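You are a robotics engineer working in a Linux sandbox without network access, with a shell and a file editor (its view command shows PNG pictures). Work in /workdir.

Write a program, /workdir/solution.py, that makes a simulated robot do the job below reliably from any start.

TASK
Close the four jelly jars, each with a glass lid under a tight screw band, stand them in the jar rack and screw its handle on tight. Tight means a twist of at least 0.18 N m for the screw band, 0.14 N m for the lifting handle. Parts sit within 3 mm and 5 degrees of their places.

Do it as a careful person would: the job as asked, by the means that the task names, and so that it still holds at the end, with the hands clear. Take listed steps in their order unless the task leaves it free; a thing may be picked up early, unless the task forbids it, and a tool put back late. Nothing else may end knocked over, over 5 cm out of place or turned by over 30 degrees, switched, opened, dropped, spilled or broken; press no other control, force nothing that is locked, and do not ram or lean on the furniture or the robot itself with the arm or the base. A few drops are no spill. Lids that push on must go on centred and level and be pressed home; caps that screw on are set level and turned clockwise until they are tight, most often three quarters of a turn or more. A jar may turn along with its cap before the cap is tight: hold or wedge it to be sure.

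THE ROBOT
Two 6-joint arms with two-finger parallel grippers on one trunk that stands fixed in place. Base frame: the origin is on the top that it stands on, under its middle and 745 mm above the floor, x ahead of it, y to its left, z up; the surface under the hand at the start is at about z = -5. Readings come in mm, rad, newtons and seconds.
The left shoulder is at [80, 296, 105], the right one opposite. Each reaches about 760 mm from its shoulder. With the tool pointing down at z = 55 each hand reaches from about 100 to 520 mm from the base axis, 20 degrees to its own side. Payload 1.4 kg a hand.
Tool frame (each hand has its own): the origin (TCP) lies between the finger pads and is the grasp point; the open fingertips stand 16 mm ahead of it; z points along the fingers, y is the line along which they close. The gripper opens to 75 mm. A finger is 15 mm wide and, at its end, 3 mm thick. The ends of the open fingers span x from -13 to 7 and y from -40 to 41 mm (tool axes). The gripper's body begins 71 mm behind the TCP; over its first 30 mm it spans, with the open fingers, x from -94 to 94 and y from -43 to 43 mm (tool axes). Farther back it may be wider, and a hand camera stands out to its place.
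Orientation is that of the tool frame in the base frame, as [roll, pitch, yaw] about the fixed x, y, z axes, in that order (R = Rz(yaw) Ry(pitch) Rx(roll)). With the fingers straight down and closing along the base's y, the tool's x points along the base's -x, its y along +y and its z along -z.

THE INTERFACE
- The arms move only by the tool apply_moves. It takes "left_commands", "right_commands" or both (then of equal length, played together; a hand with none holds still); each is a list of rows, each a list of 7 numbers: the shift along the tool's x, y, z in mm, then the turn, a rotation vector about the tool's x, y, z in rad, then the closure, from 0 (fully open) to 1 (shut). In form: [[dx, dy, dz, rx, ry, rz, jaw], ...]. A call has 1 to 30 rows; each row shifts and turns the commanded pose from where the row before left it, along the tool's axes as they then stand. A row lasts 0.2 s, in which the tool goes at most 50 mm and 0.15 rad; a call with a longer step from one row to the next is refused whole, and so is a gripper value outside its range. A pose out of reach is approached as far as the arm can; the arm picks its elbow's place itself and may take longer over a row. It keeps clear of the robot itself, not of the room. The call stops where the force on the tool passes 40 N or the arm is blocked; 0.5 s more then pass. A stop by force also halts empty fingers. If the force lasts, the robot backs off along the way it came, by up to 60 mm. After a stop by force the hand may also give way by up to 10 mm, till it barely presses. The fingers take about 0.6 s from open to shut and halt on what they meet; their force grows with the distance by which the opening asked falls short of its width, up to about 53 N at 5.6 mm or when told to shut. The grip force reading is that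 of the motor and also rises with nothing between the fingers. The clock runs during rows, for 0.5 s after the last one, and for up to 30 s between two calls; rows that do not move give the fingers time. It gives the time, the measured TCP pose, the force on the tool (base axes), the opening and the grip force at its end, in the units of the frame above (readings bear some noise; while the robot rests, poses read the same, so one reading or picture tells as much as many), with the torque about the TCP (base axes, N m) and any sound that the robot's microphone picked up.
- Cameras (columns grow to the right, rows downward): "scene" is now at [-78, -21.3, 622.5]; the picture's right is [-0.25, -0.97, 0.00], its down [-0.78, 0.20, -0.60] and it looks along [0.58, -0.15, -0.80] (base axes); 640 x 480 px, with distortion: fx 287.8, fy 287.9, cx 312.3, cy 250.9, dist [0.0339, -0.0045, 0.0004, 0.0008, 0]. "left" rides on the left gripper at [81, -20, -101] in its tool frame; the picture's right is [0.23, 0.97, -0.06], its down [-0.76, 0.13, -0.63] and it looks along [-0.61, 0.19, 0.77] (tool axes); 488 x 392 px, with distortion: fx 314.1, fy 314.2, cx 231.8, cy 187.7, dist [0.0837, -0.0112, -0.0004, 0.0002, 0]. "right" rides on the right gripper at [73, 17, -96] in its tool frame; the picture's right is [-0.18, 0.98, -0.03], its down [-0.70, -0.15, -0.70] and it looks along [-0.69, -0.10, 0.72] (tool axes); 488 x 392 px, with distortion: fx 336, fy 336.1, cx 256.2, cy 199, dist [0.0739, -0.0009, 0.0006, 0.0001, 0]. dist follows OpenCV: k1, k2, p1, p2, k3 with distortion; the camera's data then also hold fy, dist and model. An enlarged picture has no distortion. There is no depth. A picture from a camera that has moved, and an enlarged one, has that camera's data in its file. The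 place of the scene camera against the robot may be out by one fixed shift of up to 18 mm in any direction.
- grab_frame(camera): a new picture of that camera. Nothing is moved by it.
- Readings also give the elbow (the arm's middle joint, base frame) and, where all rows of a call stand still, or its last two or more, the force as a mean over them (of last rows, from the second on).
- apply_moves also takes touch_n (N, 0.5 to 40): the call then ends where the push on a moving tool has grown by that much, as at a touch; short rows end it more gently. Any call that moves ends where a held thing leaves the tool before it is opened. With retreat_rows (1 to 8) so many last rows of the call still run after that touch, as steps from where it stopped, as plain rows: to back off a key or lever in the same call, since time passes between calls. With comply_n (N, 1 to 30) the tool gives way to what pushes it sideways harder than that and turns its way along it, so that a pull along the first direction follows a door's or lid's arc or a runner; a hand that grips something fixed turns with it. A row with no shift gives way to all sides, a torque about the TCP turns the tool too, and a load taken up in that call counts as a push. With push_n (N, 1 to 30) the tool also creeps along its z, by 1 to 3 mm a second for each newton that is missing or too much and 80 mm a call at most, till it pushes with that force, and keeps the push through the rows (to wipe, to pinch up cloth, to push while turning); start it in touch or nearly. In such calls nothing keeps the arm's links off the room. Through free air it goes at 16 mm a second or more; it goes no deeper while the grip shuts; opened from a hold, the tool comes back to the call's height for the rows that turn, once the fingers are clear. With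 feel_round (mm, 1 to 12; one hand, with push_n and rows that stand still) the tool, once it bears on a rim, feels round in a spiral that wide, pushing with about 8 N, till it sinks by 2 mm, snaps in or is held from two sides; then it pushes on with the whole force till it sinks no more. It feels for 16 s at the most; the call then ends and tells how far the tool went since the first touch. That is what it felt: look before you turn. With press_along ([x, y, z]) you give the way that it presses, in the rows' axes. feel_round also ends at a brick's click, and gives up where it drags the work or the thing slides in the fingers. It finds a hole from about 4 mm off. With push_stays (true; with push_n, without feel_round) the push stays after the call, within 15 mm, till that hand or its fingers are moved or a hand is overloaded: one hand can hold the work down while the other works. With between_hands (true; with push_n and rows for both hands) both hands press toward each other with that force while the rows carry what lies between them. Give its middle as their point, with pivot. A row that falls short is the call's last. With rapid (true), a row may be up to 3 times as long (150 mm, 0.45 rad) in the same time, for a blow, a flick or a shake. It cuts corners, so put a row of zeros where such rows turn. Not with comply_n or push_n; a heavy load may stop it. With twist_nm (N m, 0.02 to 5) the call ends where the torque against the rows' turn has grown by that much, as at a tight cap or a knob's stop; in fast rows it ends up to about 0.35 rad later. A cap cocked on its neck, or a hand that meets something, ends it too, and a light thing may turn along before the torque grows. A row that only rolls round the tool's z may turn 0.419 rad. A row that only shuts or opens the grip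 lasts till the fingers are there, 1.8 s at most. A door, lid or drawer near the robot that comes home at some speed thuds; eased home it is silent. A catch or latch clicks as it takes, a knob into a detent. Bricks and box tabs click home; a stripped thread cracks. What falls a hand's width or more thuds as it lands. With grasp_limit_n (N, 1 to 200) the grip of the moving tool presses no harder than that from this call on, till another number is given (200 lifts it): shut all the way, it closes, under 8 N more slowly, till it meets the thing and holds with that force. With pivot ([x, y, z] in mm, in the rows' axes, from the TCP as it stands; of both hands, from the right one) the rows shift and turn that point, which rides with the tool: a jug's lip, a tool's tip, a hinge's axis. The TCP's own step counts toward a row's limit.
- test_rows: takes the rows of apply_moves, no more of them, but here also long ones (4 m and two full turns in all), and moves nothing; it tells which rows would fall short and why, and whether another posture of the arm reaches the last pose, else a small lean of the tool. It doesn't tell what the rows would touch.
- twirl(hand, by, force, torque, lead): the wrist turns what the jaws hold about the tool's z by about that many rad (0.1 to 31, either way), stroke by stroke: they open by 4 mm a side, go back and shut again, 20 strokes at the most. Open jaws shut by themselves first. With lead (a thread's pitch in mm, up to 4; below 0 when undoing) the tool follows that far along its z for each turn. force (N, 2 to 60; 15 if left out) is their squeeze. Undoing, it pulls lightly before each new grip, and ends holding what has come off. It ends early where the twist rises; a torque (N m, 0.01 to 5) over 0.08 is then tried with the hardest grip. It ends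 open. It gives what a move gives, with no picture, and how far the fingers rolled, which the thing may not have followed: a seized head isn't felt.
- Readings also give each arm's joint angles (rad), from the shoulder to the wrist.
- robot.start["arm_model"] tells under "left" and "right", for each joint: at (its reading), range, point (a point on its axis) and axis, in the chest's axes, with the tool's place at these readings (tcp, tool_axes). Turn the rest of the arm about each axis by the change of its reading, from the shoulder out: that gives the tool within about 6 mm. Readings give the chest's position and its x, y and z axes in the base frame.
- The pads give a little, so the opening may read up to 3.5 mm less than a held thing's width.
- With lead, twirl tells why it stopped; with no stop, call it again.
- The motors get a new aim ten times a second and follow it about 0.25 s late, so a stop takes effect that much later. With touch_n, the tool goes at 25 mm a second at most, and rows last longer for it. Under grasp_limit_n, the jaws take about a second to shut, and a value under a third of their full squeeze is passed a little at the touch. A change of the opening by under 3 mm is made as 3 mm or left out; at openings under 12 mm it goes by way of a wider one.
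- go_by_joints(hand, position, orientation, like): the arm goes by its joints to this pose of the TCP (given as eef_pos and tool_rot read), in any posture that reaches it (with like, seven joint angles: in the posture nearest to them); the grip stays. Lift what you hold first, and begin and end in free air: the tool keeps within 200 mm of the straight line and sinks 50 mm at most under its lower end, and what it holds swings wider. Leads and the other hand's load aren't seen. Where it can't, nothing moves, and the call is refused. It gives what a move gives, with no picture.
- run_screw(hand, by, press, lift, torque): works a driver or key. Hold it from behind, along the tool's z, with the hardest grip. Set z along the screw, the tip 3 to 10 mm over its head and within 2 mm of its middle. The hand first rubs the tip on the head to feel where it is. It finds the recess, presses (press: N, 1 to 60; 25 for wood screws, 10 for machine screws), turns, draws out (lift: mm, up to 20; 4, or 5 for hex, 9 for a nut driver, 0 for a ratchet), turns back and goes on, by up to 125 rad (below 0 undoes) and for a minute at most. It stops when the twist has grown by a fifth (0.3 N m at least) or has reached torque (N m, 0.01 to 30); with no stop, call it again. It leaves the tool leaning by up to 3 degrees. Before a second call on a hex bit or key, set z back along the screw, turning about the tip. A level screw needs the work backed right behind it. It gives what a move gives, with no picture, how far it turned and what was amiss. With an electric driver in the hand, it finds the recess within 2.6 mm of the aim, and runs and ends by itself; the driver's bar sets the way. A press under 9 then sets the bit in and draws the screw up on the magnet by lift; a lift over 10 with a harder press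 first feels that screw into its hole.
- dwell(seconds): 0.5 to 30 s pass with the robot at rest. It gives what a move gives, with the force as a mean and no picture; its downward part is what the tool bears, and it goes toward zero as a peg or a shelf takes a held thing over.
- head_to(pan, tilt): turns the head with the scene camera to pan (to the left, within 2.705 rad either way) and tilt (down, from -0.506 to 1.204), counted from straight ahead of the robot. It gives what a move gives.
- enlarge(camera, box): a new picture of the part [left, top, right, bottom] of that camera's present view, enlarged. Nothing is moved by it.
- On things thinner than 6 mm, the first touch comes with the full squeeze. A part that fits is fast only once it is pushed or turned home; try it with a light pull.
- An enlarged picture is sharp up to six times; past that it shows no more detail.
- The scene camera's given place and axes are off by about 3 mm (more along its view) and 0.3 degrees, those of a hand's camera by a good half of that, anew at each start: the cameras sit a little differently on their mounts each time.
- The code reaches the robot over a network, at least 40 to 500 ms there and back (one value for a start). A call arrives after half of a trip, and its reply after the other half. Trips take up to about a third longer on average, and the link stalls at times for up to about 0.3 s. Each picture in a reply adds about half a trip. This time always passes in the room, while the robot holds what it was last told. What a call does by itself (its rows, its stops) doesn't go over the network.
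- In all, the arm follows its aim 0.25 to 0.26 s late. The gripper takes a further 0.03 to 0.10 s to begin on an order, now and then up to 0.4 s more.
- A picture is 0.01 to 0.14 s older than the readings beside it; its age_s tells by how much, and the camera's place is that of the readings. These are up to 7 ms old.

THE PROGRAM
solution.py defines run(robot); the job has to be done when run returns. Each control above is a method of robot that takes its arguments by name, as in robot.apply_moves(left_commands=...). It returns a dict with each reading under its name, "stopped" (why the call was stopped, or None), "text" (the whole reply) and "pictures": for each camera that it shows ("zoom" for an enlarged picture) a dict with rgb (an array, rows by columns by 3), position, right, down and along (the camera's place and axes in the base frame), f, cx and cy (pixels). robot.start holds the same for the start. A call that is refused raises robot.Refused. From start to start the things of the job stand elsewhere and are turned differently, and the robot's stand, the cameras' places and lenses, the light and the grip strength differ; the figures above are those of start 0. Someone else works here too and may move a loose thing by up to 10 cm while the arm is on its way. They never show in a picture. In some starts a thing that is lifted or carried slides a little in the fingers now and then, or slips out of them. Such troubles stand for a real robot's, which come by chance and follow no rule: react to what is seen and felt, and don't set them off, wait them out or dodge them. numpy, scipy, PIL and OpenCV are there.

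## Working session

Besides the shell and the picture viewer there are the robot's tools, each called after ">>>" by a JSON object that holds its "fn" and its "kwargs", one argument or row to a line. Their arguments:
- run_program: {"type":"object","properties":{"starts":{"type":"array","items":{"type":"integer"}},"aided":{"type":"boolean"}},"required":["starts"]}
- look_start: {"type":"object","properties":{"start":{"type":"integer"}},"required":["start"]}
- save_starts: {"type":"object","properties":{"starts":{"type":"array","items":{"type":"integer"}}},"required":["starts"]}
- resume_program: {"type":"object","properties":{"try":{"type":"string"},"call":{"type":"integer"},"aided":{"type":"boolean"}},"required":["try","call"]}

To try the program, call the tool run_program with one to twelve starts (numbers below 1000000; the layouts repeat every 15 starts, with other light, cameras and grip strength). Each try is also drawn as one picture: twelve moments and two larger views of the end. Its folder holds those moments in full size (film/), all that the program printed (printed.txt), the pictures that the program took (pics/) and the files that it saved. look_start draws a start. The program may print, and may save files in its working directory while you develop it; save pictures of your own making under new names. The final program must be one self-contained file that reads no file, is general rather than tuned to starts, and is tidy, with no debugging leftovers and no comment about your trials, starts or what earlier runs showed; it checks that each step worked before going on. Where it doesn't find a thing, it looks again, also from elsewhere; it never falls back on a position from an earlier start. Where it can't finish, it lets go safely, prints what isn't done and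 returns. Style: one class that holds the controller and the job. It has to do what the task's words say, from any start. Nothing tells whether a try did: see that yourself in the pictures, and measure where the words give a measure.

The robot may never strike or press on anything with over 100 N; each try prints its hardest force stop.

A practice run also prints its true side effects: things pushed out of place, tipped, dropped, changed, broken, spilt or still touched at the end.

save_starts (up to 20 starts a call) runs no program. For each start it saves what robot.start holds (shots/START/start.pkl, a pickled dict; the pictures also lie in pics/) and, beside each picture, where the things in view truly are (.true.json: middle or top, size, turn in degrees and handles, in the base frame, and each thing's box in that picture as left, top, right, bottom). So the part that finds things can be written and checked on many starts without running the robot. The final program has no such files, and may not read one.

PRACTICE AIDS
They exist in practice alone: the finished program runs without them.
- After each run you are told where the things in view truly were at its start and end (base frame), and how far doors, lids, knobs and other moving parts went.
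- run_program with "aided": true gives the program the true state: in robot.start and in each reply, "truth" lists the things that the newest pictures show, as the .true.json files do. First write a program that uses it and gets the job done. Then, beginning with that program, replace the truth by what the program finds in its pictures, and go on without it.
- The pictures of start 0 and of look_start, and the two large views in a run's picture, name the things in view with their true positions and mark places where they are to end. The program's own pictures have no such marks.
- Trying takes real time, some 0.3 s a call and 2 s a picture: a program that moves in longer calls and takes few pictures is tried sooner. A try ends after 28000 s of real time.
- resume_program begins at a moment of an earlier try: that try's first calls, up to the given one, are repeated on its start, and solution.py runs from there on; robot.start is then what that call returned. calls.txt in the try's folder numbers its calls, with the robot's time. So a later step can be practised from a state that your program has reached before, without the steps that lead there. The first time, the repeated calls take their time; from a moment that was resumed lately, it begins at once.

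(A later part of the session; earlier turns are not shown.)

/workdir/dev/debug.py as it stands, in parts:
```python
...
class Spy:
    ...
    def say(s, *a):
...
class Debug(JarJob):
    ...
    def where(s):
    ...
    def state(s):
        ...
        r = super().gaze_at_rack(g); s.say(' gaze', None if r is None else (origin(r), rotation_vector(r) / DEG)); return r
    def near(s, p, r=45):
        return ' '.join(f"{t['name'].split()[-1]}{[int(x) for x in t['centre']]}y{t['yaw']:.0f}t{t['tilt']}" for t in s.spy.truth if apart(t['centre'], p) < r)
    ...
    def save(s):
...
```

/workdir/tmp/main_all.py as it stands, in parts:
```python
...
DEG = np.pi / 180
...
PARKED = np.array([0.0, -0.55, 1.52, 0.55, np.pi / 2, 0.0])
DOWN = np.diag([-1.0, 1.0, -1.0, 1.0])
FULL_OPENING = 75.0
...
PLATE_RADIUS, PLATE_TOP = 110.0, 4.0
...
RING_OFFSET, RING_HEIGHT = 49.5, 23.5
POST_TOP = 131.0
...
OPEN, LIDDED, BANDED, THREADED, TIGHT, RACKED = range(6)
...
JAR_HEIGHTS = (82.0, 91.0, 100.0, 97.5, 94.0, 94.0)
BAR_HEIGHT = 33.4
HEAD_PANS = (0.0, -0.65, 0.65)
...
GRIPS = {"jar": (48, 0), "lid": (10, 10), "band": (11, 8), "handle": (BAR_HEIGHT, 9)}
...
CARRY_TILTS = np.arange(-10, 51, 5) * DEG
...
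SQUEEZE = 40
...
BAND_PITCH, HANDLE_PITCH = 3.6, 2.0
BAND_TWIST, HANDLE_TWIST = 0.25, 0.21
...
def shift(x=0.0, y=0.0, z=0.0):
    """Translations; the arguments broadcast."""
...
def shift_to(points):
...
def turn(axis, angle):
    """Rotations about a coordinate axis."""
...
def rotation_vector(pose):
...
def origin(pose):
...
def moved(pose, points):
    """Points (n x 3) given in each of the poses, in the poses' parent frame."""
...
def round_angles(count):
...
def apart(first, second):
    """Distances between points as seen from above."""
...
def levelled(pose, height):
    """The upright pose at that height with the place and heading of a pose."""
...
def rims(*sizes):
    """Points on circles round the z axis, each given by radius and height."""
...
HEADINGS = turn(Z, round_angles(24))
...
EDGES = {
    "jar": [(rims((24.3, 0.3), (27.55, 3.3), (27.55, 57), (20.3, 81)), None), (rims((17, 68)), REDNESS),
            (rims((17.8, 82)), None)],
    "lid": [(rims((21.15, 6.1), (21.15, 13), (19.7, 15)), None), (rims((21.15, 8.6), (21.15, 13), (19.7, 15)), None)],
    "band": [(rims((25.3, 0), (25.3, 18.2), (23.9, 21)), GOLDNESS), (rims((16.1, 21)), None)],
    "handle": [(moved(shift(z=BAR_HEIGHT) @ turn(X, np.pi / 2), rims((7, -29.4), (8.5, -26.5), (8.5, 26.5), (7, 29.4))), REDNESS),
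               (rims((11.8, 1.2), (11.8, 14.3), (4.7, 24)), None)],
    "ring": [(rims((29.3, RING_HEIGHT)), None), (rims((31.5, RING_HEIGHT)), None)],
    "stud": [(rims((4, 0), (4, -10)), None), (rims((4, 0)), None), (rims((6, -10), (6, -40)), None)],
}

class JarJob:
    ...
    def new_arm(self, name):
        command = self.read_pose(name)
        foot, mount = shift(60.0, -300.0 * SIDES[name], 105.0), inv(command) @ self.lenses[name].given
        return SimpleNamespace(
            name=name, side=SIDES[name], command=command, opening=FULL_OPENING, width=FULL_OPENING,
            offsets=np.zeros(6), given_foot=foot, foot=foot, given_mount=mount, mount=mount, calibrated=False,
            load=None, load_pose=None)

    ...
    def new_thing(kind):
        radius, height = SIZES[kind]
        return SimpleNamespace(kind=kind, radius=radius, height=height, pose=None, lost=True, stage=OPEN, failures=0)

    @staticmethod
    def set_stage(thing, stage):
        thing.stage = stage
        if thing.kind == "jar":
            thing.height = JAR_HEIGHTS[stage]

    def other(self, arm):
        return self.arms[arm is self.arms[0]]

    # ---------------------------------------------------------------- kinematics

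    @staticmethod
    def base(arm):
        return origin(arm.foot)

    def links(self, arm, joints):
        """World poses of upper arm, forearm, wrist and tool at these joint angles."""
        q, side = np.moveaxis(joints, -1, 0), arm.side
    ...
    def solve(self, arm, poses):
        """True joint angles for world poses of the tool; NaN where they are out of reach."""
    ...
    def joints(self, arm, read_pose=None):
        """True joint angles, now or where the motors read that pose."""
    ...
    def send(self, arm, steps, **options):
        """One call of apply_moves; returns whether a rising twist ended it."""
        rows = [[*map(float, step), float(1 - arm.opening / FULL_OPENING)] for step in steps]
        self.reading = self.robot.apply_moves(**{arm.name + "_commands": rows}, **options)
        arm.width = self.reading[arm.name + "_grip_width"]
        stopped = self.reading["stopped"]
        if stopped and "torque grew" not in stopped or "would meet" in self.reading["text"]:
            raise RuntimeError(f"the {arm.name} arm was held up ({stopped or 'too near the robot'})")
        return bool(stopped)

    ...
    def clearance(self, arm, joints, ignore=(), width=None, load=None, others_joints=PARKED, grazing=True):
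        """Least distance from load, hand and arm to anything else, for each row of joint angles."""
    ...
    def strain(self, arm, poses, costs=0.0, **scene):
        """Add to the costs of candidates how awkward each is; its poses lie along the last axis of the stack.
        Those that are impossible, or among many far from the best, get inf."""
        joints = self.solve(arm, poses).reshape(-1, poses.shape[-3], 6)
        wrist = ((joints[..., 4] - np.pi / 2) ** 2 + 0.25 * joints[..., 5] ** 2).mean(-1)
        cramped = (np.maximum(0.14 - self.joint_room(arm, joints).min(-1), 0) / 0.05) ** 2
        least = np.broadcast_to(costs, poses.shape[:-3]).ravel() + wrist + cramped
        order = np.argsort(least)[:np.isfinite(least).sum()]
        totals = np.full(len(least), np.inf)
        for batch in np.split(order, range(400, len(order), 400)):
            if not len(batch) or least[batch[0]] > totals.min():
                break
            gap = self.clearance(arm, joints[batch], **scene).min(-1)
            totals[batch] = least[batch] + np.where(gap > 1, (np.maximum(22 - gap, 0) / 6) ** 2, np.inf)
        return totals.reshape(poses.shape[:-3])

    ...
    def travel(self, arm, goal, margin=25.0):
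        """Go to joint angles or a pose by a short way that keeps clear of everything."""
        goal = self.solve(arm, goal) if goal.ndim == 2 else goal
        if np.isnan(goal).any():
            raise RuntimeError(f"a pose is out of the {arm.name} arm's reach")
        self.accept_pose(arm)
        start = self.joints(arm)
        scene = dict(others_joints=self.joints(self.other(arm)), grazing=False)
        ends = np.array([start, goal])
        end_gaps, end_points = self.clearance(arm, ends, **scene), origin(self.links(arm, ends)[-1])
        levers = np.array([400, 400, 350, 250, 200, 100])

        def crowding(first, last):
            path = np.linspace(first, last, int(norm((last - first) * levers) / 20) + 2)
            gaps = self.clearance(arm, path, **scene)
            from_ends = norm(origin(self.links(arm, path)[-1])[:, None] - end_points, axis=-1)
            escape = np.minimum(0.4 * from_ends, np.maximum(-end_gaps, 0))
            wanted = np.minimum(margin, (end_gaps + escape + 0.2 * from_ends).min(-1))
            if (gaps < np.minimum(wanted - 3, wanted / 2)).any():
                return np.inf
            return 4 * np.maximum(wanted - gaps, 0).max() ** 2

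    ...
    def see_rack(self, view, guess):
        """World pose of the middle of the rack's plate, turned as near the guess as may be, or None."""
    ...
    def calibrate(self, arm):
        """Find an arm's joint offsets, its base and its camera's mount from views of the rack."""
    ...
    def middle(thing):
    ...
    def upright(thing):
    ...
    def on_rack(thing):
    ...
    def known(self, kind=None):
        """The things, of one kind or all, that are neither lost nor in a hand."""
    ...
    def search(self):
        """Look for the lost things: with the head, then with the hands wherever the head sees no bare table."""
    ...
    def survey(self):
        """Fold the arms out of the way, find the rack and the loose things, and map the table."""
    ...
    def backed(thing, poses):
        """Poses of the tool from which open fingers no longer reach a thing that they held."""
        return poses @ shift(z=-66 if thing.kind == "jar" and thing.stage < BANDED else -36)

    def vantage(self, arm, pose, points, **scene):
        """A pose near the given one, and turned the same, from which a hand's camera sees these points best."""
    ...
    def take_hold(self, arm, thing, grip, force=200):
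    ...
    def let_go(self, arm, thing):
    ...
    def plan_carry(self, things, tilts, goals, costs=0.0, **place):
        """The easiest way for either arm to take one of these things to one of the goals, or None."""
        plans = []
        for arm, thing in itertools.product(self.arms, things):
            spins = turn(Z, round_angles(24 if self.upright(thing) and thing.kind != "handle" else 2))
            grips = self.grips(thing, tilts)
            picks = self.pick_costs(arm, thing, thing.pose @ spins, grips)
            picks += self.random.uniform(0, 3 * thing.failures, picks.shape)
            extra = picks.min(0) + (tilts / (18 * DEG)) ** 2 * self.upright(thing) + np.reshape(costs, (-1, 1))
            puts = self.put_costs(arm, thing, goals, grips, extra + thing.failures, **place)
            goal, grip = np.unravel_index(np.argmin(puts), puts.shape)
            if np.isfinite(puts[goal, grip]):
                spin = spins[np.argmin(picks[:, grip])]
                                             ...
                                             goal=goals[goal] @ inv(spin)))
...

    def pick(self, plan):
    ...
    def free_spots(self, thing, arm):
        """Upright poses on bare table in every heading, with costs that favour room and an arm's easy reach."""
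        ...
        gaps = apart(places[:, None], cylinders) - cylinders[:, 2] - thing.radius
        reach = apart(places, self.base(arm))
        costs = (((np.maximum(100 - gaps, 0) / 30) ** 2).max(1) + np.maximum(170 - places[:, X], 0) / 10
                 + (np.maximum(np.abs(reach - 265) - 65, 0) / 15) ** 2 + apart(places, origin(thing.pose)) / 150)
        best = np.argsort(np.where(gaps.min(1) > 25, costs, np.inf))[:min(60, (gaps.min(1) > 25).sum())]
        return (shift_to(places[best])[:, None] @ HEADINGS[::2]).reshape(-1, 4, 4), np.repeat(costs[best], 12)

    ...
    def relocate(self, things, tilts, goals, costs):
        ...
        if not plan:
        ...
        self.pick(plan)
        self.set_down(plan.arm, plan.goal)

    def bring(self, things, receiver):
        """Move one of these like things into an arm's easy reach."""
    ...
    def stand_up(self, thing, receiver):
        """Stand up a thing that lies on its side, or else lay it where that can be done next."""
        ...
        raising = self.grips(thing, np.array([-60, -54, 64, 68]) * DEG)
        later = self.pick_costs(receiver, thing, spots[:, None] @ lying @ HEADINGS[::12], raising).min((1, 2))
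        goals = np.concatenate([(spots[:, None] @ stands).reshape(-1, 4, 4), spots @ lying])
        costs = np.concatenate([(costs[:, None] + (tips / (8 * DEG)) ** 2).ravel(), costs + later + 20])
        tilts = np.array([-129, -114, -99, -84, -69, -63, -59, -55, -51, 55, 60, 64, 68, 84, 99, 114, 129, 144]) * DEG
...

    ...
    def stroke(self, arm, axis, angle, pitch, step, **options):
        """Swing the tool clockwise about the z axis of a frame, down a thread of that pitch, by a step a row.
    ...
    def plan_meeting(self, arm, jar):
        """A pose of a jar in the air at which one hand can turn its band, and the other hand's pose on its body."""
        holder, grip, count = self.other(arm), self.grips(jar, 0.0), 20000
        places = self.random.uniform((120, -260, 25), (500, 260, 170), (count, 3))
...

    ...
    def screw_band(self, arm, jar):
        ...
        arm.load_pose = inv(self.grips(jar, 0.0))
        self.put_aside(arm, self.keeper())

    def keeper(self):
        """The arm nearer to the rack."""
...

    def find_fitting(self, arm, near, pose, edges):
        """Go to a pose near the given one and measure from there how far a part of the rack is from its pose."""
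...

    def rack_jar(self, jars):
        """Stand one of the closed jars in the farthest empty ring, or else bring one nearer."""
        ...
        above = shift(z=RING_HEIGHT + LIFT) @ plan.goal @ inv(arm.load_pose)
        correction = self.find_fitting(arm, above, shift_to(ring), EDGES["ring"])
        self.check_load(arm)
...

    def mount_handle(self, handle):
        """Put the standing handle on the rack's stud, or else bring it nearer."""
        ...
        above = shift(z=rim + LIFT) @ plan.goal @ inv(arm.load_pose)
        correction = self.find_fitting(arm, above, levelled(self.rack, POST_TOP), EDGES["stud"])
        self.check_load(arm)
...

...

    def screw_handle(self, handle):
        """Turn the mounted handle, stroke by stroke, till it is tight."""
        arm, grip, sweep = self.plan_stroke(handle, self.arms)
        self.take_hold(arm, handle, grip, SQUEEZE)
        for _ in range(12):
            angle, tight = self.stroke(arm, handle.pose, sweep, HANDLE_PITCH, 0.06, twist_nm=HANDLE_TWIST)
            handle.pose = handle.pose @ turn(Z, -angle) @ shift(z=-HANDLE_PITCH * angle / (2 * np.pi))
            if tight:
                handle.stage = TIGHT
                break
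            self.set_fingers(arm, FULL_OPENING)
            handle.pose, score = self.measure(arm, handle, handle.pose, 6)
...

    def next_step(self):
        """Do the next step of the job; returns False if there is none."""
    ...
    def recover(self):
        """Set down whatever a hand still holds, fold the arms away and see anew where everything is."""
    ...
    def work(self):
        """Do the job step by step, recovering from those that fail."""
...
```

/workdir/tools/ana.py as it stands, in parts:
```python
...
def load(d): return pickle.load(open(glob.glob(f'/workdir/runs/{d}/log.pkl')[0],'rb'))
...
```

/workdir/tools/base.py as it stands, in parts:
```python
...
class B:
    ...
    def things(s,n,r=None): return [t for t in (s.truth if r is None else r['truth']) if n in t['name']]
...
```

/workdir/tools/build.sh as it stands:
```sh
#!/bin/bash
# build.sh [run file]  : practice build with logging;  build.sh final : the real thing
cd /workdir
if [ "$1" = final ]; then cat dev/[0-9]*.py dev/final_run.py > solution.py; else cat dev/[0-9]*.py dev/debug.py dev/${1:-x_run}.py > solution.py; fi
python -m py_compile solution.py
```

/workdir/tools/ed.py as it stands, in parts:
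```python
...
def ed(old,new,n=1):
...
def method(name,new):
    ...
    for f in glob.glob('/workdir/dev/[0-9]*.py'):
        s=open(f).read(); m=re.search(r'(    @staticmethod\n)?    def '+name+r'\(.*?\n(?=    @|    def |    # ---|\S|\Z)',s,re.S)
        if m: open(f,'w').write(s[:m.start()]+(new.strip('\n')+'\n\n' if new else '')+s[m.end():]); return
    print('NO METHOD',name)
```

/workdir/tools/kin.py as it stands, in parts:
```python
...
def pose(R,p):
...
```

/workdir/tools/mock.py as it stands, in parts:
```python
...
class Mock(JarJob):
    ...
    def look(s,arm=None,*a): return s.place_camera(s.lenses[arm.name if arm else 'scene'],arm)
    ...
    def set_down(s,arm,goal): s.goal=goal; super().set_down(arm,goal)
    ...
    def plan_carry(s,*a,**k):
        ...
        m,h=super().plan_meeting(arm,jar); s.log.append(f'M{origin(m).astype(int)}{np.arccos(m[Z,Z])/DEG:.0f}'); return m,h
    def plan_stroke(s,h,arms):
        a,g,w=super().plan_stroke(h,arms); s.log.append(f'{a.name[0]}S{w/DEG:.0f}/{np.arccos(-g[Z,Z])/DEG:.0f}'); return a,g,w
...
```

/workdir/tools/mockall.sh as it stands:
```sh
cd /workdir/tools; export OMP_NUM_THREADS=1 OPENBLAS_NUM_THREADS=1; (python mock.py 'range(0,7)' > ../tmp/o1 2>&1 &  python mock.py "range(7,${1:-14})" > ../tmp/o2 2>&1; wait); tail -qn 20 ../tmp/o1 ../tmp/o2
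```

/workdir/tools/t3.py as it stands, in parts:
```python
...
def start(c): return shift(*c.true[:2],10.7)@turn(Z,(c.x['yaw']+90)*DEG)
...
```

View /workdir/tmp/m.png

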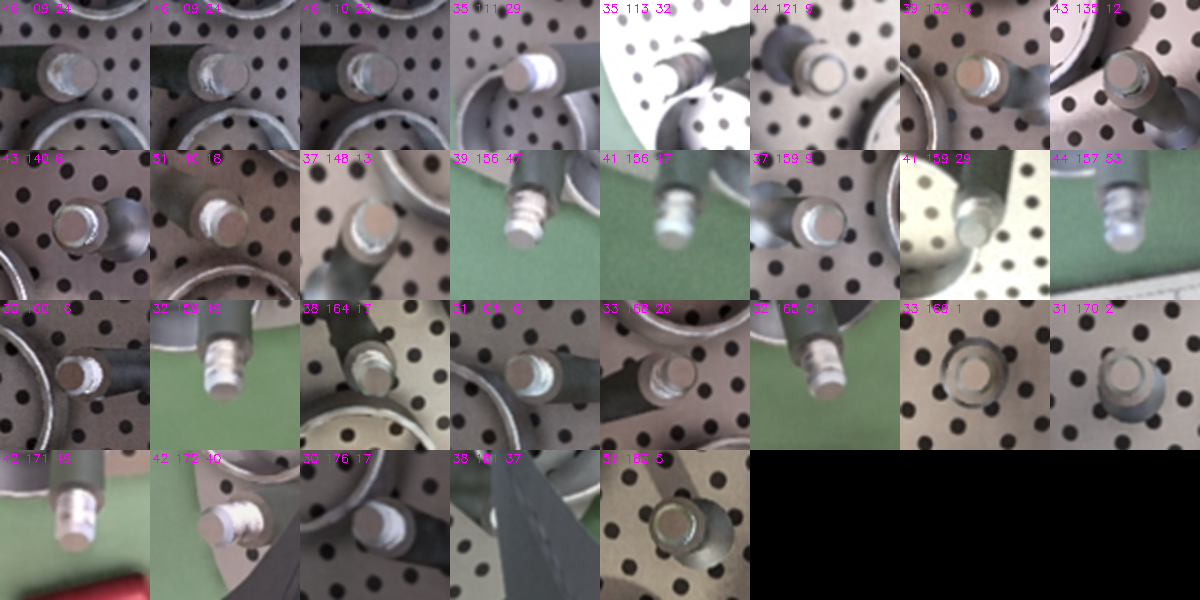

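```bash
cd /workdir/tools; python - <<'E'
from ed import *
# refusals
ed("""load=None, load_pose=None)""","""load=None, load_pose=None, refused=[])""")
ed("""        if stopped and "torque grew" not in stopped or "would meet" in self.reading["text"]:
            raise RuntimeError(f"the {arm.name} arm was held up ({stopped or 'too near the robot'})")
""","""        if "would meet" in self.reading["text"]:
            arm.refused.append(self.joints(arm))
            raise RuntimeError(f"the {arm.name} arm came too near the robot")
        if stopped and "torque grew" not in stopped:
            raise RuntimeError(f"the {arm.name} arm was held up: {stopped}")
""")
ed("""        least = np.broadcast_to(costs, poses.shape[:-3]).ravel() + wrist + cramped
""","""        for refused in arm.refused:
            cramped += np.maximum(200 - norm((joints - refused) * LEVERS, axis=-1).min(-1), 0) / 6
        least = np.broadcast_to(costs, poses.shape[:-3]).ravel() + wrist + cramped
""")
ed("        levers = np.array([400, 400, 350, 250, 200, 100])\n","")
ed("* levers","* LEVERS",0)
ed("DOWN = np.diag","LEVERS = np.array([400, 400, 350, 250, 200, 100])\nDOWN = np.diag")
# stand up
ed("stage=OPEN, failures=0)","stage=OPEN,\n                               failures=0, moves=0)")
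ed("costs + later + 20]","costs + later + 8 * (1 + thing.moves)]")
ed("""        self.set_down(plan.arm, plan.goal)
""","""        self.set_down(plan.arm, plan.goal)
        plan.thing.moves += 1
""")
method('grips','''
    @staticmethod
    def grips(thing, tilts):
        """Poses of the tool in a thing's frame, tilted about the line of the pads."""
        height, ahead = (thing.height - 11, 2) if thing.kind == "jar" and thing.stage >= BANDED else GRIPS[thing.kind]
        return shift(z=height) @ turn(Y, -tilts) @ DOWN @ shift(z=-ahead)
''')
ed("""round_angles(24 if self.upright(thing) and thing.kind != "handle" else 2))""","""round_angles(2 if not self.upright(thing) else 4 if thing.kind == "handle" else 24))""")
method('plan_stroke','''
    def plan_stroke(self, handle):
        """Arm, grip and angle for as long a stroke on the mounted handle as comes easily."""
        grips = (HEADINGS[::6, None] @ self.grips(handle, np.arange(-50, 51, 5) * DEG)).reshape(-1, 4, 4)
        sweeps = np.array([200, 160, 130, 100, 75, 50, 30]) * DEG
        strokes = (handle.pose @ turn(Z, np.linspace(0, -sweeps, 6).T))[:, None] @ grips[:, None]
        stages = np.concatenate([strokes, self.backed(handle, strokes[:, :, ::5])], 2)
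        costs = 20 / sweeps[:, None] + 8 * (1 + grips[:, Z, Z])
        costs = np.array([self.strain(arm, stages, costs, ignore=[handle], width=FULL_OPENING) for arm in self.arms])
        if np.isinf(costs.min()):
            raise RuntimeError("no hand can turn the handle")
        arm, sweep, grip = np.unravel_index(np.argmin(costs), costs.shape)
        return self.arms[arm], grips[grip], sweeps[sweep]
''')
method('screw_handle','''
    def screw_handle(self, handle):
        """Give the mounted handle one stroke, which ends early once it is tight."""
        arm, grip, sweep = self.plan_stroke(handle)
        self.take_hold(arm, handle, grip, SQUEEZE)
        angle, tight = self.stroke(arm, handle.pose, sweep, HANDLE_PITCH, 0.06, twist_nm=HANDLE_TWIST)
        handle.pose = handle.pose @ turn(Z, -angle) @ shift(z=-HANDLE_PITCH * angle / (2 * np.pi))
        self.let_go(arm, handle)
        if tight:
            handle.stage = TIGHT
''')
method('find_fitting','''
    def sight_rack(self, arm, near):
        """Go to a pose near the given one and measure from there how the rack differs from its noted pose."""
        self.travel(arm, self.vantage(arm, near, moved(self.rack, rims((40, 0), (PLATE_RADIUS, 0))[::3])))
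        seen = self.see_rack(self.look(arm, origin(self.rack), PLATE_RADIUS), self.rack)
        if seen is None or apart(origin(seen), origin(self.rack)) > 15:
            raise RuntimeError("the rack isn't where it should be")
        return seen @ inv(self.rack)
''')
ed("""        correction = self.find_fitting(arm, above, shift_to(ring), EDGES["ring"])""","""        correction = self.sight_rack(arm, above)""")
ed("""        correction = self.find_fitting(arm, above, levelled(self.rack, POST_TOP), EDGES["stud"])""","""        correction = self.sight_rack(arm, above)""")
ed("""    def near(s, p, r=45):""","""    def sight_rack(s, arm, near):
        try: c = super().sight_rack(arm, near)
        except RuntimeError as e:
            if 'rack isn' not in str(e) or not vars(s.spy).get('lenient'): raise
            s.say(' sight FAILED'); return shift()
        p = s.rack @ shift(z=127); s.say(' sight', origin(c @ s.rack) - origin(s.rack), 'stud', origin(c @ p) - origin(p), rotation_vector(c) / DEG); return c
    def near(s, p, r=45):""")
E
grep -n "thing.height - 11" ../dev/*.py; cat mock.py
```

```text
../dev/50_carry.py:6:        height, ahead = (thing.height - 11, 2) if thing.kind == "jar" and thing.stage >= BANDED else GRIPS[thing.kind]
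"""kinematic dry run of the whole job over the saved layouts (no physics, no pictures)"""
from fence import *
LAY=pickle.load(open('/workdir/tmp/layouts.pkl','rb'))
RUN={0:30,1:31,2:32,3:33,4:34,5:35,6:51,14:44,7:37,8:38,9:39,10:40,11:41,12:42,13:43}
class Mock(JarJob):
    def __init__(s,k):
        st=pickle.load(open(f'/workdir/shots/{k}/start.pkl','rb')); super().__init__(SimpleNamespace(start=st,Refused=KeyError)); s.rows=0; s.calls=0; s.log=[]; s.hi=[]
        o=setup(f'01[456]_start{RUN[k]}')[1]; [setattr(s,a,getattr(o,a)) for a in ('rack','clutter','on_table','searchable')]
        s.things=[]
        for x in LAY[k]:
            if kindof(x) in COUNTS:
                t=s.new_thing(kindof(x)); P=turn(Z,(x['yaw']+90)*DEG)@RESTS[t.kind][0]; t.pose=shift(*(x['centre']-origin(P@shift(z=t.height/2)))[:2])@P; t.lost=False; s.things.append(t)
        r=np.random.default_rng(k+100*int(os.environ.get('SEED',0))); s.random=r
        for t in s.known(): s.clutter=s.clutter[apart(s.clutter,s.middle(t))>75]
        for a in s.arms: a.calibrated=True; a.offsets=r.normal(0,1,6)*np.array([.4,.4,.4,2.5,1.5,3])*DEG; a.command=s.links(a,PARKED-a.offsets)[-1]
    def read_pose(s,name): return [a for a in s.arms if a.name==name][0].command if hasattr(s,'arms') else super().read_pose(name)
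    def send(s,arm,steps,**k):
        steps=np.array(steps); assert norm(steps[:,:3],axis=1).max()<=50 and norm(steps[:,3:],axis=1).max()<=.15,'long row'
        s.rows+=len(steps); s.calls+=1
        return 'twist_nm' in k and s.random.random()<.25
    def set_fingers(s,arm,opening,force=200): arm.opening=arm.width=opening; s.calls+=1; s.rows+=5
    def grasp(s,arm,thing,*a,**k): arm.opening=0; arm.width=WIDTHS[thing.kind][0] if thing.kind!='handle' or not s.upright(thing) else 16
    def measure(s,arm,thing,guess,reach=12): return guess,1
    def check_load(s,arm): pass
    def take_stock(s,v): return True
    def turn_head(s,p): pass
    def look(s,arm=None,*a): return s.place_camera(s.lenses[arm.name if arm else 'scene'],arm)
    def fit(s,view,edges,guess,*a): return guess,1
    def seat(s,arm,goal,rim): s.goal=goal; super().seat(arm,goal,rim)
    def set_down(s,arm,goal): s.goal=goal; super().set_down(arm,goal)
    def press(s,arm,*a,**k): s.straight(arm,s.goal@inv(arm.load_pose)); return s.goal
    def follow(s,arm,legs,speed):
        if arm.load and arm.load.kind=='jar': P=s.links(arm,np.concatenate(legs))[-1]@arm.load_pose; s.hi.append((P[:,Z,3].max(),np.arccos(min(P[:,Z,Z].min(),1))/DEG*(arm.load.stage<THREADED)))
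        super().follow(arm,legs,speed)
    def plan_carry(s,*a,**k):
        p=super().plan_carry(*a,**k)
        if p: s.log.append(f"{p.arm.name[0].upper()}{p.thing.kind[0]}{'' if 'rim' in k else '>'}{np.arccos(-p.grip[Z,Z])/DEG:.0f}:{p.cost:.0f}")
        return p
    def plan_meeting(s,arm,jar):
        m,h=super().plan_meeting(arm,jar); s.log.append(f'M{origin(m).astype(int)}{np.arccos(m[Z,Z])/DEG:.0f}'); return m,h
    def plan_stroke(s,h,arms):
        a,g,w=super().plan_stroke(h,arms); s.log.append(f'{a.name[0]}S{w/DEG:.0f}/{np.arccos(-g[Z,Z])/DEG:.0f}'); return a,g,w
if __name__=='__main__':
  import traceback
  for k in eval(sys.argv[1]):
    j=Mock(k); t=time.time()
    try:
        for i in range(45):
            if not j.next_step(): break
    except RuntimeError as e: j.log.append(f"ERR {e} {[f.name for f in traceback.extract_tb(e.__traceback__)][1:]}")
    print(k,*j.log,f'| sim {j.rows*.2+j.calls*.9:.0f}s cpu {time.time()-t:.0f}s jar z/tilt',np.max(j.hi+[(0,0)],0).round(),flush=True)
```

```bash
cd /workdir/tools; sed -i 's/def plan_stroke(s,h,arms)/def plan_stroke(s,h)/; s/super().plan_stroke(h,arms)/super().plan_stroke(h)/; s/    def check_load(s,arm): pass/    def check_load(s,arm): pass\n    def see_rack(s,v,g): return g/; s/range(45)/range(55)/' mock.py; ls ../shots | tr '\n' ' '; python - <<'E'
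import pickle,glob
for s in (31,37,35,36,1,7,16,22):
    try: print(s,pickle.load(open(f'/workdir/shots/{s}/start.pkl','rb'))['left_eef_pos'])
    except Exception as e: pass
E
time bash mockall.sh 15 | cut -c1-420
```

```text
0 1 10 11 12 13 14 15 16 17 18 19 2 20 21 22 23 24 25 26 27 28 29 3 30 4 5 6 7 8 9 1 [238.6, 462.7, 116.5]
7 [192.8, 623.7, 103.5]
16 [238.5, 463.4, 116.8]
22 [192.7, 623.7, 103.3]
0 Rl10:0 Rb10:0 M[166  39  38]35 Lj>10:4 Rl0:0 Rb5:0 M[ 263 -115   47]29 Rj>40:10 Rl5:0 Rb5:0 M[ 283 -215   78]16 Lj>10:14 Rl5:0 Rb10:0 M[310  -6  56]22 Lh>64:11 Rj30:3 Rj20:2 Lj20:1 Rj10:0 Rh25:2 rS50/30 rS100/40 | sim 789s cpu 27s jar z/tilt [169.   1.]
1 Rl0:0 Rb0:0 M[196 -59  57]26 Rl10:0 Rb10:0 M[187 111  69]23 Rj>40:10 Lj>15:7 Rl0:0 Rb0:0 M[ 216 -190   73]21 Rl5:1 Rb5:0 M[268 -61  64]19 ERR no hand gets at a handle ['next_step', 'stand_up', 'relocate'] | sim 546s cpu 23s jar z/tilt [118.   3.]
2 Lj>35:11 Lj>0:6 Rl5:0 Rb5:0 M[189  84  39]32 Ll10:0 Lb5:0 M[277 213  67]19 Lj>40:14 Ll20:1 Lb5:0 M[287 115  35]36 Ll25:3 Lb10:0 M[307 202  59]33 Lh>55:10 Lj10:0 Lj10:0 Lj5:0 Lj5:0 Lh20:1 lS50/30 | sim 869s cpu 33s jar z/tilt [175.   1.]
3 Rj>20:7 Lj>0:8 Rl0:0 Rb0:0 M[175  -1  34]38 Rj>20:7 Rj>40:12 Rl0:0 Rb0:0 M[ 424 -200   83]16 Rl5:0 Rb0:0 M[ 292 -242   60]39 Rl5:1 Rb10:6 M[ 458 -254   74]21 Lh>59:27 Rj0:0 Rj0:0 Rj0:0 Rj5:0 Rh5:1 rS200/5 | sim 875s cpu 40s jar z/tilt [168.   0.]
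4 Rl0:0 Rb5:0 M[152 -19  52]31 Rj>15:6 Lj>5:10 Rl5:0 Rb5:0 M[270  -3  41]28 Lj>5:10 Rl5:0 Rb5:0 M[253  -9  45]34 Rl20:1 Rb0:0 M[ 254 -171   84]27 Lh>55:15 Rj5:0 Rj5:0 Rj0:0 Rj5:0 Rh15:1 rS50/20 | sim 791s cpu 34s jar z/tilt [191.   0.]
5 Rl0:0 Rb0:0 M[212 -77  76]18 Rl0:0 Rb0:0 M[123  10  49]37 Lj>10:8 Rl5:0 Rb10:0 M[ 193 -104   73]19 Rl25:2 Rb>40:17 Lb0:0 M[239 173  79]18 Rh>69:13 Rh>59:5 Rj0:0 Rj0:0 Rj0:0 Rj0:1 Rh10:0 rS50/20 | sim 830s cpu 63s jar z/tilt [144.   1.]
6 Ll0:0 Lb0:0 M[214 162  53]22 Ll10:0 Lb10:0 M[286 207  97]17 Lj>10:7 Ll5:0 Lb5:0 M[320 230  77]27 Lj>20:9 Ll5:0 Lb0:0 M[292 180  98]12 Lh>84:16 Lh>59:10 Lj0:0 Lj0:0 Lj0:0 Lj0:0 Lh15:2 lS50/25 lS75/25 | sim 831s cpu 72s jar z/tilt [176.   0.]
7 Ll0:0 Lb0:0 M[266 201  83]16 Lj>10:6 Rl5:0 Rb5:0 M[200  42  87]12 Lj>40:13 Ll5:0 Lb5:0 M[437 221  80]22 Lj>10:7 Rl>5:8 Ll5:0 Lb10:0 M[278 174  56]32 Lh>59:8 Lj5:0 Lj5:0 Lj0:0 Lj5:0 Lh15:1 lS50/25 | sim 860s cpu 36s jar z/tilt [119.   0.]
8 Ll0:0 Lb0:0 M[182  38  53]34 Lj>0:3 Ll5:0 Lb0:0 M[254 196  89]12 Ll5:2 Lb15:1 M[297 150  84]17 Lj>5:6 Rl5:8 Rb0:0 M[192 -22  32]37 Lh>63:11 Lj30:3 Lj10:0 Lj5:0 Lj0:0 Lh15:1 lS50/30 | sim 726s cpu 37s jar z/tilt [122.   0.]
9 Rl0:0 Rb5:0 M[168 -60  70]20 Rj>40:12 Rl10:0 Rb10:0 M[304  90  44]27 Rj>10:7 Rl10:1 Rb0:0 M[ 342 -237   77]25 Rl25:8 Rb25:2 M[ 343 -215   74]21 Rh>114:19 Rh>68:8 Rj0:0 Rj0:0 Rj0:0 Rj0:2 Rh20:1 rS30/25 ERR no hand can turn the handle ['next_step', 'screw_handle', 'plan_stroke', 'plan_stroke'] | sim 713s cpu 42s jar z/tilt [168.  11.]
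10 Ll0:0 Lb0:0 M[328 225  63]19 Ll20:2 Lb5:0 M[385 210  78]24 Ll10:2 Lb10:3 M[273 239  62]27 Lj>15:8 Ll25:2 Lb0:2 M[365 109  79]18 Lh>99:21 Lh>55:9 Lj0:0 Lj0:0 Lj0:0 Lj10:1 Lh15:1 lS50/30 lS75/20 lS100/30 lS100/25 | sim 755s cpu 36s jar z/tilt [220.   0.]
11 Rl5:0 Rb5:0 M[155 -17  56]29 Rl10:0 Rb10:0 M[271 -19  45]34 Lj>15:9 Rl5:0 Rb5:0 M[287 -19  52]28 Rj>5:9 Rl5:1 Rb5:0 M[320 -58  49]26 Rh>55:14 Rj5:0 Rj5:0 Rj5:0 Rj5:1 Rh20:1 rS50/35 | sim 753s cpu 40s jar z/tilt [118.   0.]
12 Lj>5:4 Lj>40:10 Ll0:0 Lb0:0 M[273 243  68]26 Ll10:3 Lb5:0 M[272 204  80]24 Lj>20:7 Rl10:0 Lb0:0 M[188 127  69]18 Ll0:3 Lb0:0 M[254 236  62]24 Lh>63:19 Lj5:0 Lj5:0 Lj5:0 Lj5:0 Lh15:1 lS50/25 | sim 759s cpu 36s jar z/tilt [146.  11.]
13 Rl0:0 Rb0:0 M[128 -65  51]29 Lj>35:10 Rl0:0 Rb0:0 M[173  11  31]41 Lj>15:8 Rj>10:9 Rl5:1 Rb0:0 M[308 -29  40]33 Rl20:1 Rb>40:8 Rb5:0 M[ 258 -246   84]18 Rh>55:11 Rj0:0 Rj0:0 Rj0:0 Rj5:0 Rh15:2 rS50/25 rS75/25 rS100/25 | sim 811s cpu 58s jar z/tilt [193.  11.]
14 Ll5:0 Lb25:2 M[326 253  76]42 Lj>10:22 Rl0:0 Rb0:0 M[ 196 -103   64]22 Lj>20:8 Rl5:0 Rb5:0 M[ 334 -188   36]44 Ll10:1 Lb>40:11 Lb5:0 M[391 219 119]23 Lh>63:7 Lj15:1 Rj10:0 Lj10:0 Lj5:0 Lh20:1 lS50/30 lS100/45 lS75/30 lS100/35 lS75/25 | sim 868s cpu 40s jar z/tilt [168.   1.]
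real	5m25.966s
user	8m57.500s
sys	1m1.832s
```

```bash
cd /workdir/tools; cat > strokes.py <<'E'
from mock import *
for k in eval(sys.argv[1]):
    j=Mock(k); h=j.known('handle')[0]; J=j.known('jar'); j.things=J+[h]
    for t,p in zip(J,origin(j.rack@HEADINGS[::6]@shift(RING_OFFSET,RING_OFFSET))): t.pose=shift_to(p); j.set_stage(t,RACKED)
    a=j.keeper(); d=origin(j.rack)-j.base(a); rad=np.arctan2(d[1],d[0]); A=np.arange(-120,121,5)
    print(k,a.name,origin(j.rack)[:2].round(),round(np.hypot(*d[:2])),end=' ')
    for tilt in (10,20,30,40,50):
        P=shift(*origin(j.rack)[:2],125)@turn(Z,rad+A*DEG)@j.grips(h,tilt*DEG)
        k1=np.isfinite(j.solve(a,P)[:,0]); k2=k1&np.isfinite(j.solve(a,j.backed(h,P))[:,0]); c=np.array([j.strain(a,np.stack([p,j.backed(h,p)])[None],ignore=[h],width=75)[0] for p in P])<6
        f=lambda m:f'{A[m].min()}..{A[m].max()}' if m.any() else '-'
        print(f'| {tilt}:',f(k1),f(k2),f(c),end=' ')
    print()
E
python strokes.py '[0,1,4,7,9,11,14]'
```

```text
0 right [451. -70.] 453 | 10: - - - | 20: -35..35 - - | 30: -60..60 -50..50 -45..45 | 40: -65..65 -60..60 -60..60 | 50: -70..70 -65..65 -60..60 
1 right [ 393. -101.] 388 | 10: -55..55 - - | 20: -75..75 -50..50 -50..50 | 30: -75..75 -65..65 -60..60 | 40: -75..75 -65..65 -65..65 | 50: -75..75 -65..65 -65..65 
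4 right [ 360. -188.] 320 | 10: -90..90 -35..35 -30..30 | 20: -85..85 -65..65 -60..60 | 30: -80..80 -65..65 -65..65 | 40: -80..80 -65..65 -65..65 | 50: -75..75 -65..65 -65..65 
7 left [342. 222.] 293 | 10: -80..80 -10..10 -10..10 | 20: -80..80 -55..55 -55..55 | 30: -80..80 -60..60 -60..60 | 40: -75..75 -65..65 -60..60 | 50: -70..70 -60..60 -60..60 
9 right [ 254. -223.] 209 | 10: -75..75 - - | 20: -75..75 -45..45 -45..45 | 30: -70..70 -50..50 -50..50 | 40: -65..65 -50..50 -45..45 | 50: -60..60 -45..45 -40..40 
11 right [ 280. -225.] 232 | 10: -65..65 - - | 20: -70..70 -45..45 -40..40 | 30: -70..70 -50..50 -50..50 | 40: -65..65 -50..50 -50..50 | 50: -65..65 -50..50 -45..45 
14 left [300.  67.] 335 | 10: -35..35 - - | 20: -65..65 -40..40 -40..40 | 30: -70..70 -55..55 -55..55 | 40: -70..70 -60..60 -60..60 | 50: -70..70 -60..60 -60..60 
```

```bash
cd /workdir/tools; python - <<'E'
from ed import *
ed("""        return poses @ shift(z=-66 if thing.kind == "jar" and thing.stage < BANDED else -36)""",
"""        if thing.kind == "handle" and thing.stage >= THREADED:
            return poses @ shift(z=-18)
        return poses @ shift(z=-66 if thing.kind == "jar" and thing.stage < BANDED else -36)""")
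ed("[200, 160, 130, 100, 75, 50, 30]","[200, 160, 130, 110, 90, 70, 50, 30, 15]")
E
python - <<'E'
from mock import *
j=Mock(1)
try:
    while j.next_step(): pass
except RuntimeError as e: print(e)
print(*j.log)
for t in j.known(): print(t.kind,j.middle(t))
h=j.known('handle')[0]; print(h.pose); pickle.dump({k:v for k,v in vars(j).items() if k!='robot'},open('/workdir/tmp/mk1.pkl','wb'))
T=np.arange(-150,151,6)
for a in j.arms:
  for sp in (0,np.pi):
    P=h.pose@turn(Z,sp)@j.grips(h,T*DEG); q=j.solve(a,P); ok=np.isfinite(q[:,0])
    if ok.any(): print(a.name,sp,list(zip(T[ok].tolist(),j.clearance(a,q[ok],ignore=[h],width=75).round().tolist())))
E
```

```text
no hand gets at a handle
Rl0:0 Rb0:0 M[196 -59  57]26 Rl10:0 Rb10:0 M[187 111  69]23 Rj>40:10 Lj>15:7 Rl0:0 Rb0:0 M[ 216 -190   73]21 Rl5:1 Rb5:0 M[268 -61  64]19
jar [ 200. -170.   47.]
jar [170.  40.  47.]
jar [ 320. -320.   47.]
jar [170. -50.  47.]
handle [328.    82.    10.64]
[[  0.12   0.63   0.77 311.88]
 [  0.1   -0.78   0.62  68.95]
 [  0.99   0.    -0.16  13.92]
 [  0.     0.     0.     1.  ]]
left 0 [(-150, -16.0), (-144, -6.0), (-138, 5.0), (-132, 13.0), (-126, 17.0), (-120, 21.0), (-114, 23.0), (-108, 26.0), (-102, 27.0), (-96, 27.0), (-90, 26.0), (-84, 26.0), (-78, 26.0), (-72, 23.0)]
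left 3.141592653589793 [(54, -7.0), (60, 2.0), (66, 11.0), (72, 21.0), (78, 28.0), (84, 28.0), (90, 27.0), (96, 27.0), (102, 27.0), (108, 26.0), (114, 26.0), (120, 26.0), (126, 26.0), (132, 26.0), (138, 25.0), (144, 11.0), (150, -4.0)]
right 3.141592653589793 [(108, 26.0), (114, 25.0), (120, 19.0), (126, 14.0), (132, 11.0), (138, 8.0), (144, 7.0), (150, -2.0)]
```

```bash
cd /workdir/tools; python - <<'E'
from ed import *
method('grips','''
    @staticmethod
    def grips(thing, tilts=0.0, by_band=False):
        """Poses of the tool in a thing's frame, tilted about the line of the pads."""
        by_band = by_band or thing.kind == "jar" and thing.stage >= THREADED
        height, ahead = (thing.height - 11, 2) if by_band else GRIPS[thing.kind]
        return shift(z=height) @ turn(Y, -tilts) @ DOWN @ shift(z=-ahead)
''')
method('backed','''
    def backed(self, thing, poses):
        """World poses of the tool from which open fingers no longer reach a thing that they held."""
        if thing.kind == "jar":
            return poses @ shift(z=-np.where(poses[..., Z, 3] < JAR_SHOULDER, thing.height - 16, 36))
        return poses @ shift(z=-18 if self.on_rack(thing) else -36)
''')
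ed("BAR_HEIGHT = 33.4","JAR_SHOULDER, BAR_HEIGHT = 68.0, 33.4")
ed("self.grips(jar, 0.0)","self.grips(jar, by_band=True)",0)
ed("""        best = np.argsort(np.where(gaps.min(1) > 25, costs, np.inf))[:min(60, (gaps.min(1) > 25).sum())]
""","""        free = np.flatnonzero(gaps.min(1) > 25)
        best = free[np.union1d(np.argsort(costs[free])[:50], np.argsort((costs + way / 25)[free])[:20])]
""")
ed("        reach = apart(places, self.base(arm))\n","        reach, way = apart(places, self.base(arm)), apart(places, origin(thing.pose))\n")
ed("+ apart(places, origin(thing.pose)) / 150)","+ way / 150)")
ed("costs + later + 8 * (1 + thing.moves)]","costs + later]")
ed("""raising).min((1, 2))
""","""raising).min((1, 2))
        later = np.minimum(later, 25) + 8 * (1 + thing.moves)
""")
method('relocate','''
    def plan_clearing(self, thing):
        """A way to move one of a thing's neighbours away from it, or None."""
        place = self.middle(thing)
        for other in sorted(self.known(), key=lambda other: apart(self.middle(other), place))[1:4]:
            if self.upright(other) and not self.on_rack(other) and apart(self.middle(other), place) < 170:
                spots, costs = self.free_spots(other, self.nearest_arm(other.pose))
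                costs += np.maximum(220 - apart(origin(spots), place), 0) / 4
                if plan := self.plan_carry([other], CARRY_TILTS, spots, costs):
                    return plan
        return None

    def relocate(self, things, tilts, goals, costs):
        """Move one of these things to one of the goals, or else make room for that."""
        plan = self.plan_carry(things, tilts, goals, costs) or self.plan_clearing(things[0])
        if not plan:
            raise RuntimeError(f"no hand gets at a {things[0].kind}")
        self.pick(plan)
        self.set_down(plan.arm, plan.goal)
        plan.thing.moves += 1
''')
method('keeper','')
ed("self.keeper()","self.nearest_arm(self.rack)",0)
ed("""    # ---------------------------------------------------------------- kinematics""","""    def nearest_arm(self, pose):
        return min(self.arms, key=lambda arm: apart(origin(pose), self.base(arm)))

    # ---------------------------------------------------------------- kinematics""")
ed("""    "ring": [(rims((29.3, RING_HEIGHT)), None), (rims((31.5, RING_HEIGHT)), None)],
    "stud": [(rims((4, 0), (4, -10)), None), (rims((4, 0)), None), (rims((6, -10), (6, -40)), None)],
""","")
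E
sed -i 's/j.keeper()/j.nearest_arm(j.rack)/' strokes.py
cat > ../dev/x_exp.py <<'E'
class Exp(Debug):
    def next_step(j):
        if j.rack is None: j.survey()
        for a in j.arms:
            if not a.calibrated: j.calibrate(a)
        j.search(); h=j.known('handle')[0]
        j.say('STEP'); j.marks[j.spy.n] = copy.deepcopy(j.state())
        jars=[t for t in j.known('jar') if t.stage!=RACKED]
        if not j.upright(h): j.stand_up(h,j.nearest_arm(j.rack))
        elif jars: j.rack_jar(jars)
        elif h.stage==OPEN: j.mount_handle(h)
        elif h.stage==THREADED: j.screw_handle(h)
        else: j.recover(); return False
        return True
def run(robot):
    p=robot.start['left_eef_pos']; exp=apart(p,(238.6,462.7))<3 or apart(p,(192.8,623.7))<3
    j=(Exp if exp else Debug)(robot); j.spy.most=5; j.spy.lenient=True
    try: j.work(); j.recover()
    except Exception as e: print('ERR',e); j.say(traceback.format_exc())
    finally: j.save(); print([t.stage for t in j.things if t.kind in('jar','handle')], j.spy.t, round(time.time()-j.spy.t0))
E
(python mock.py '[1]' & python mock.py '[9]'; wait) | cut -c1-500; bash build.sh x_exp
```

```text
1 Rl0:0 Rb0:0 M[196 -59  57]26 Rl10:0 Rb10:0 M[187 111  69]23 Rj>40:10 Lj>15:7 Rl0:0 Rb0:0 M[ 216 -190   73]21 Rl5:1 Rb5:0 M[268 -61  64]19 Lh>99:46 Rh>99:20 Rh>55:3 Rj15:1 Rj15:1 Rj5:0 Rj5:0 Rh20:2 rS70/35 rS90/35 rS90/35 | sim 782s cpu 36s jar z/tilt [118.   3.]
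9 Rl0:0 Rb5:0 M[168 -60  70]20 Rj>40:12 Rl10:0 Rb10:0 M[304  90  44]27 Rj>10:7 Rl10:1 Rb0:0 M[ 342 -237   77]25 Rl25:8 Rb25:2 M[ 343 -215   74]21 Rh>114:19 Rh>68:8 Rj0:0 Rj0:0 Rj0:0 Rj0:2 Rh20:1 rS50/30 rS90/30 rS90/30 rS90/30 rS90/30 | sim 784s cpu 44s jar z/tilt [168.  11.]
```

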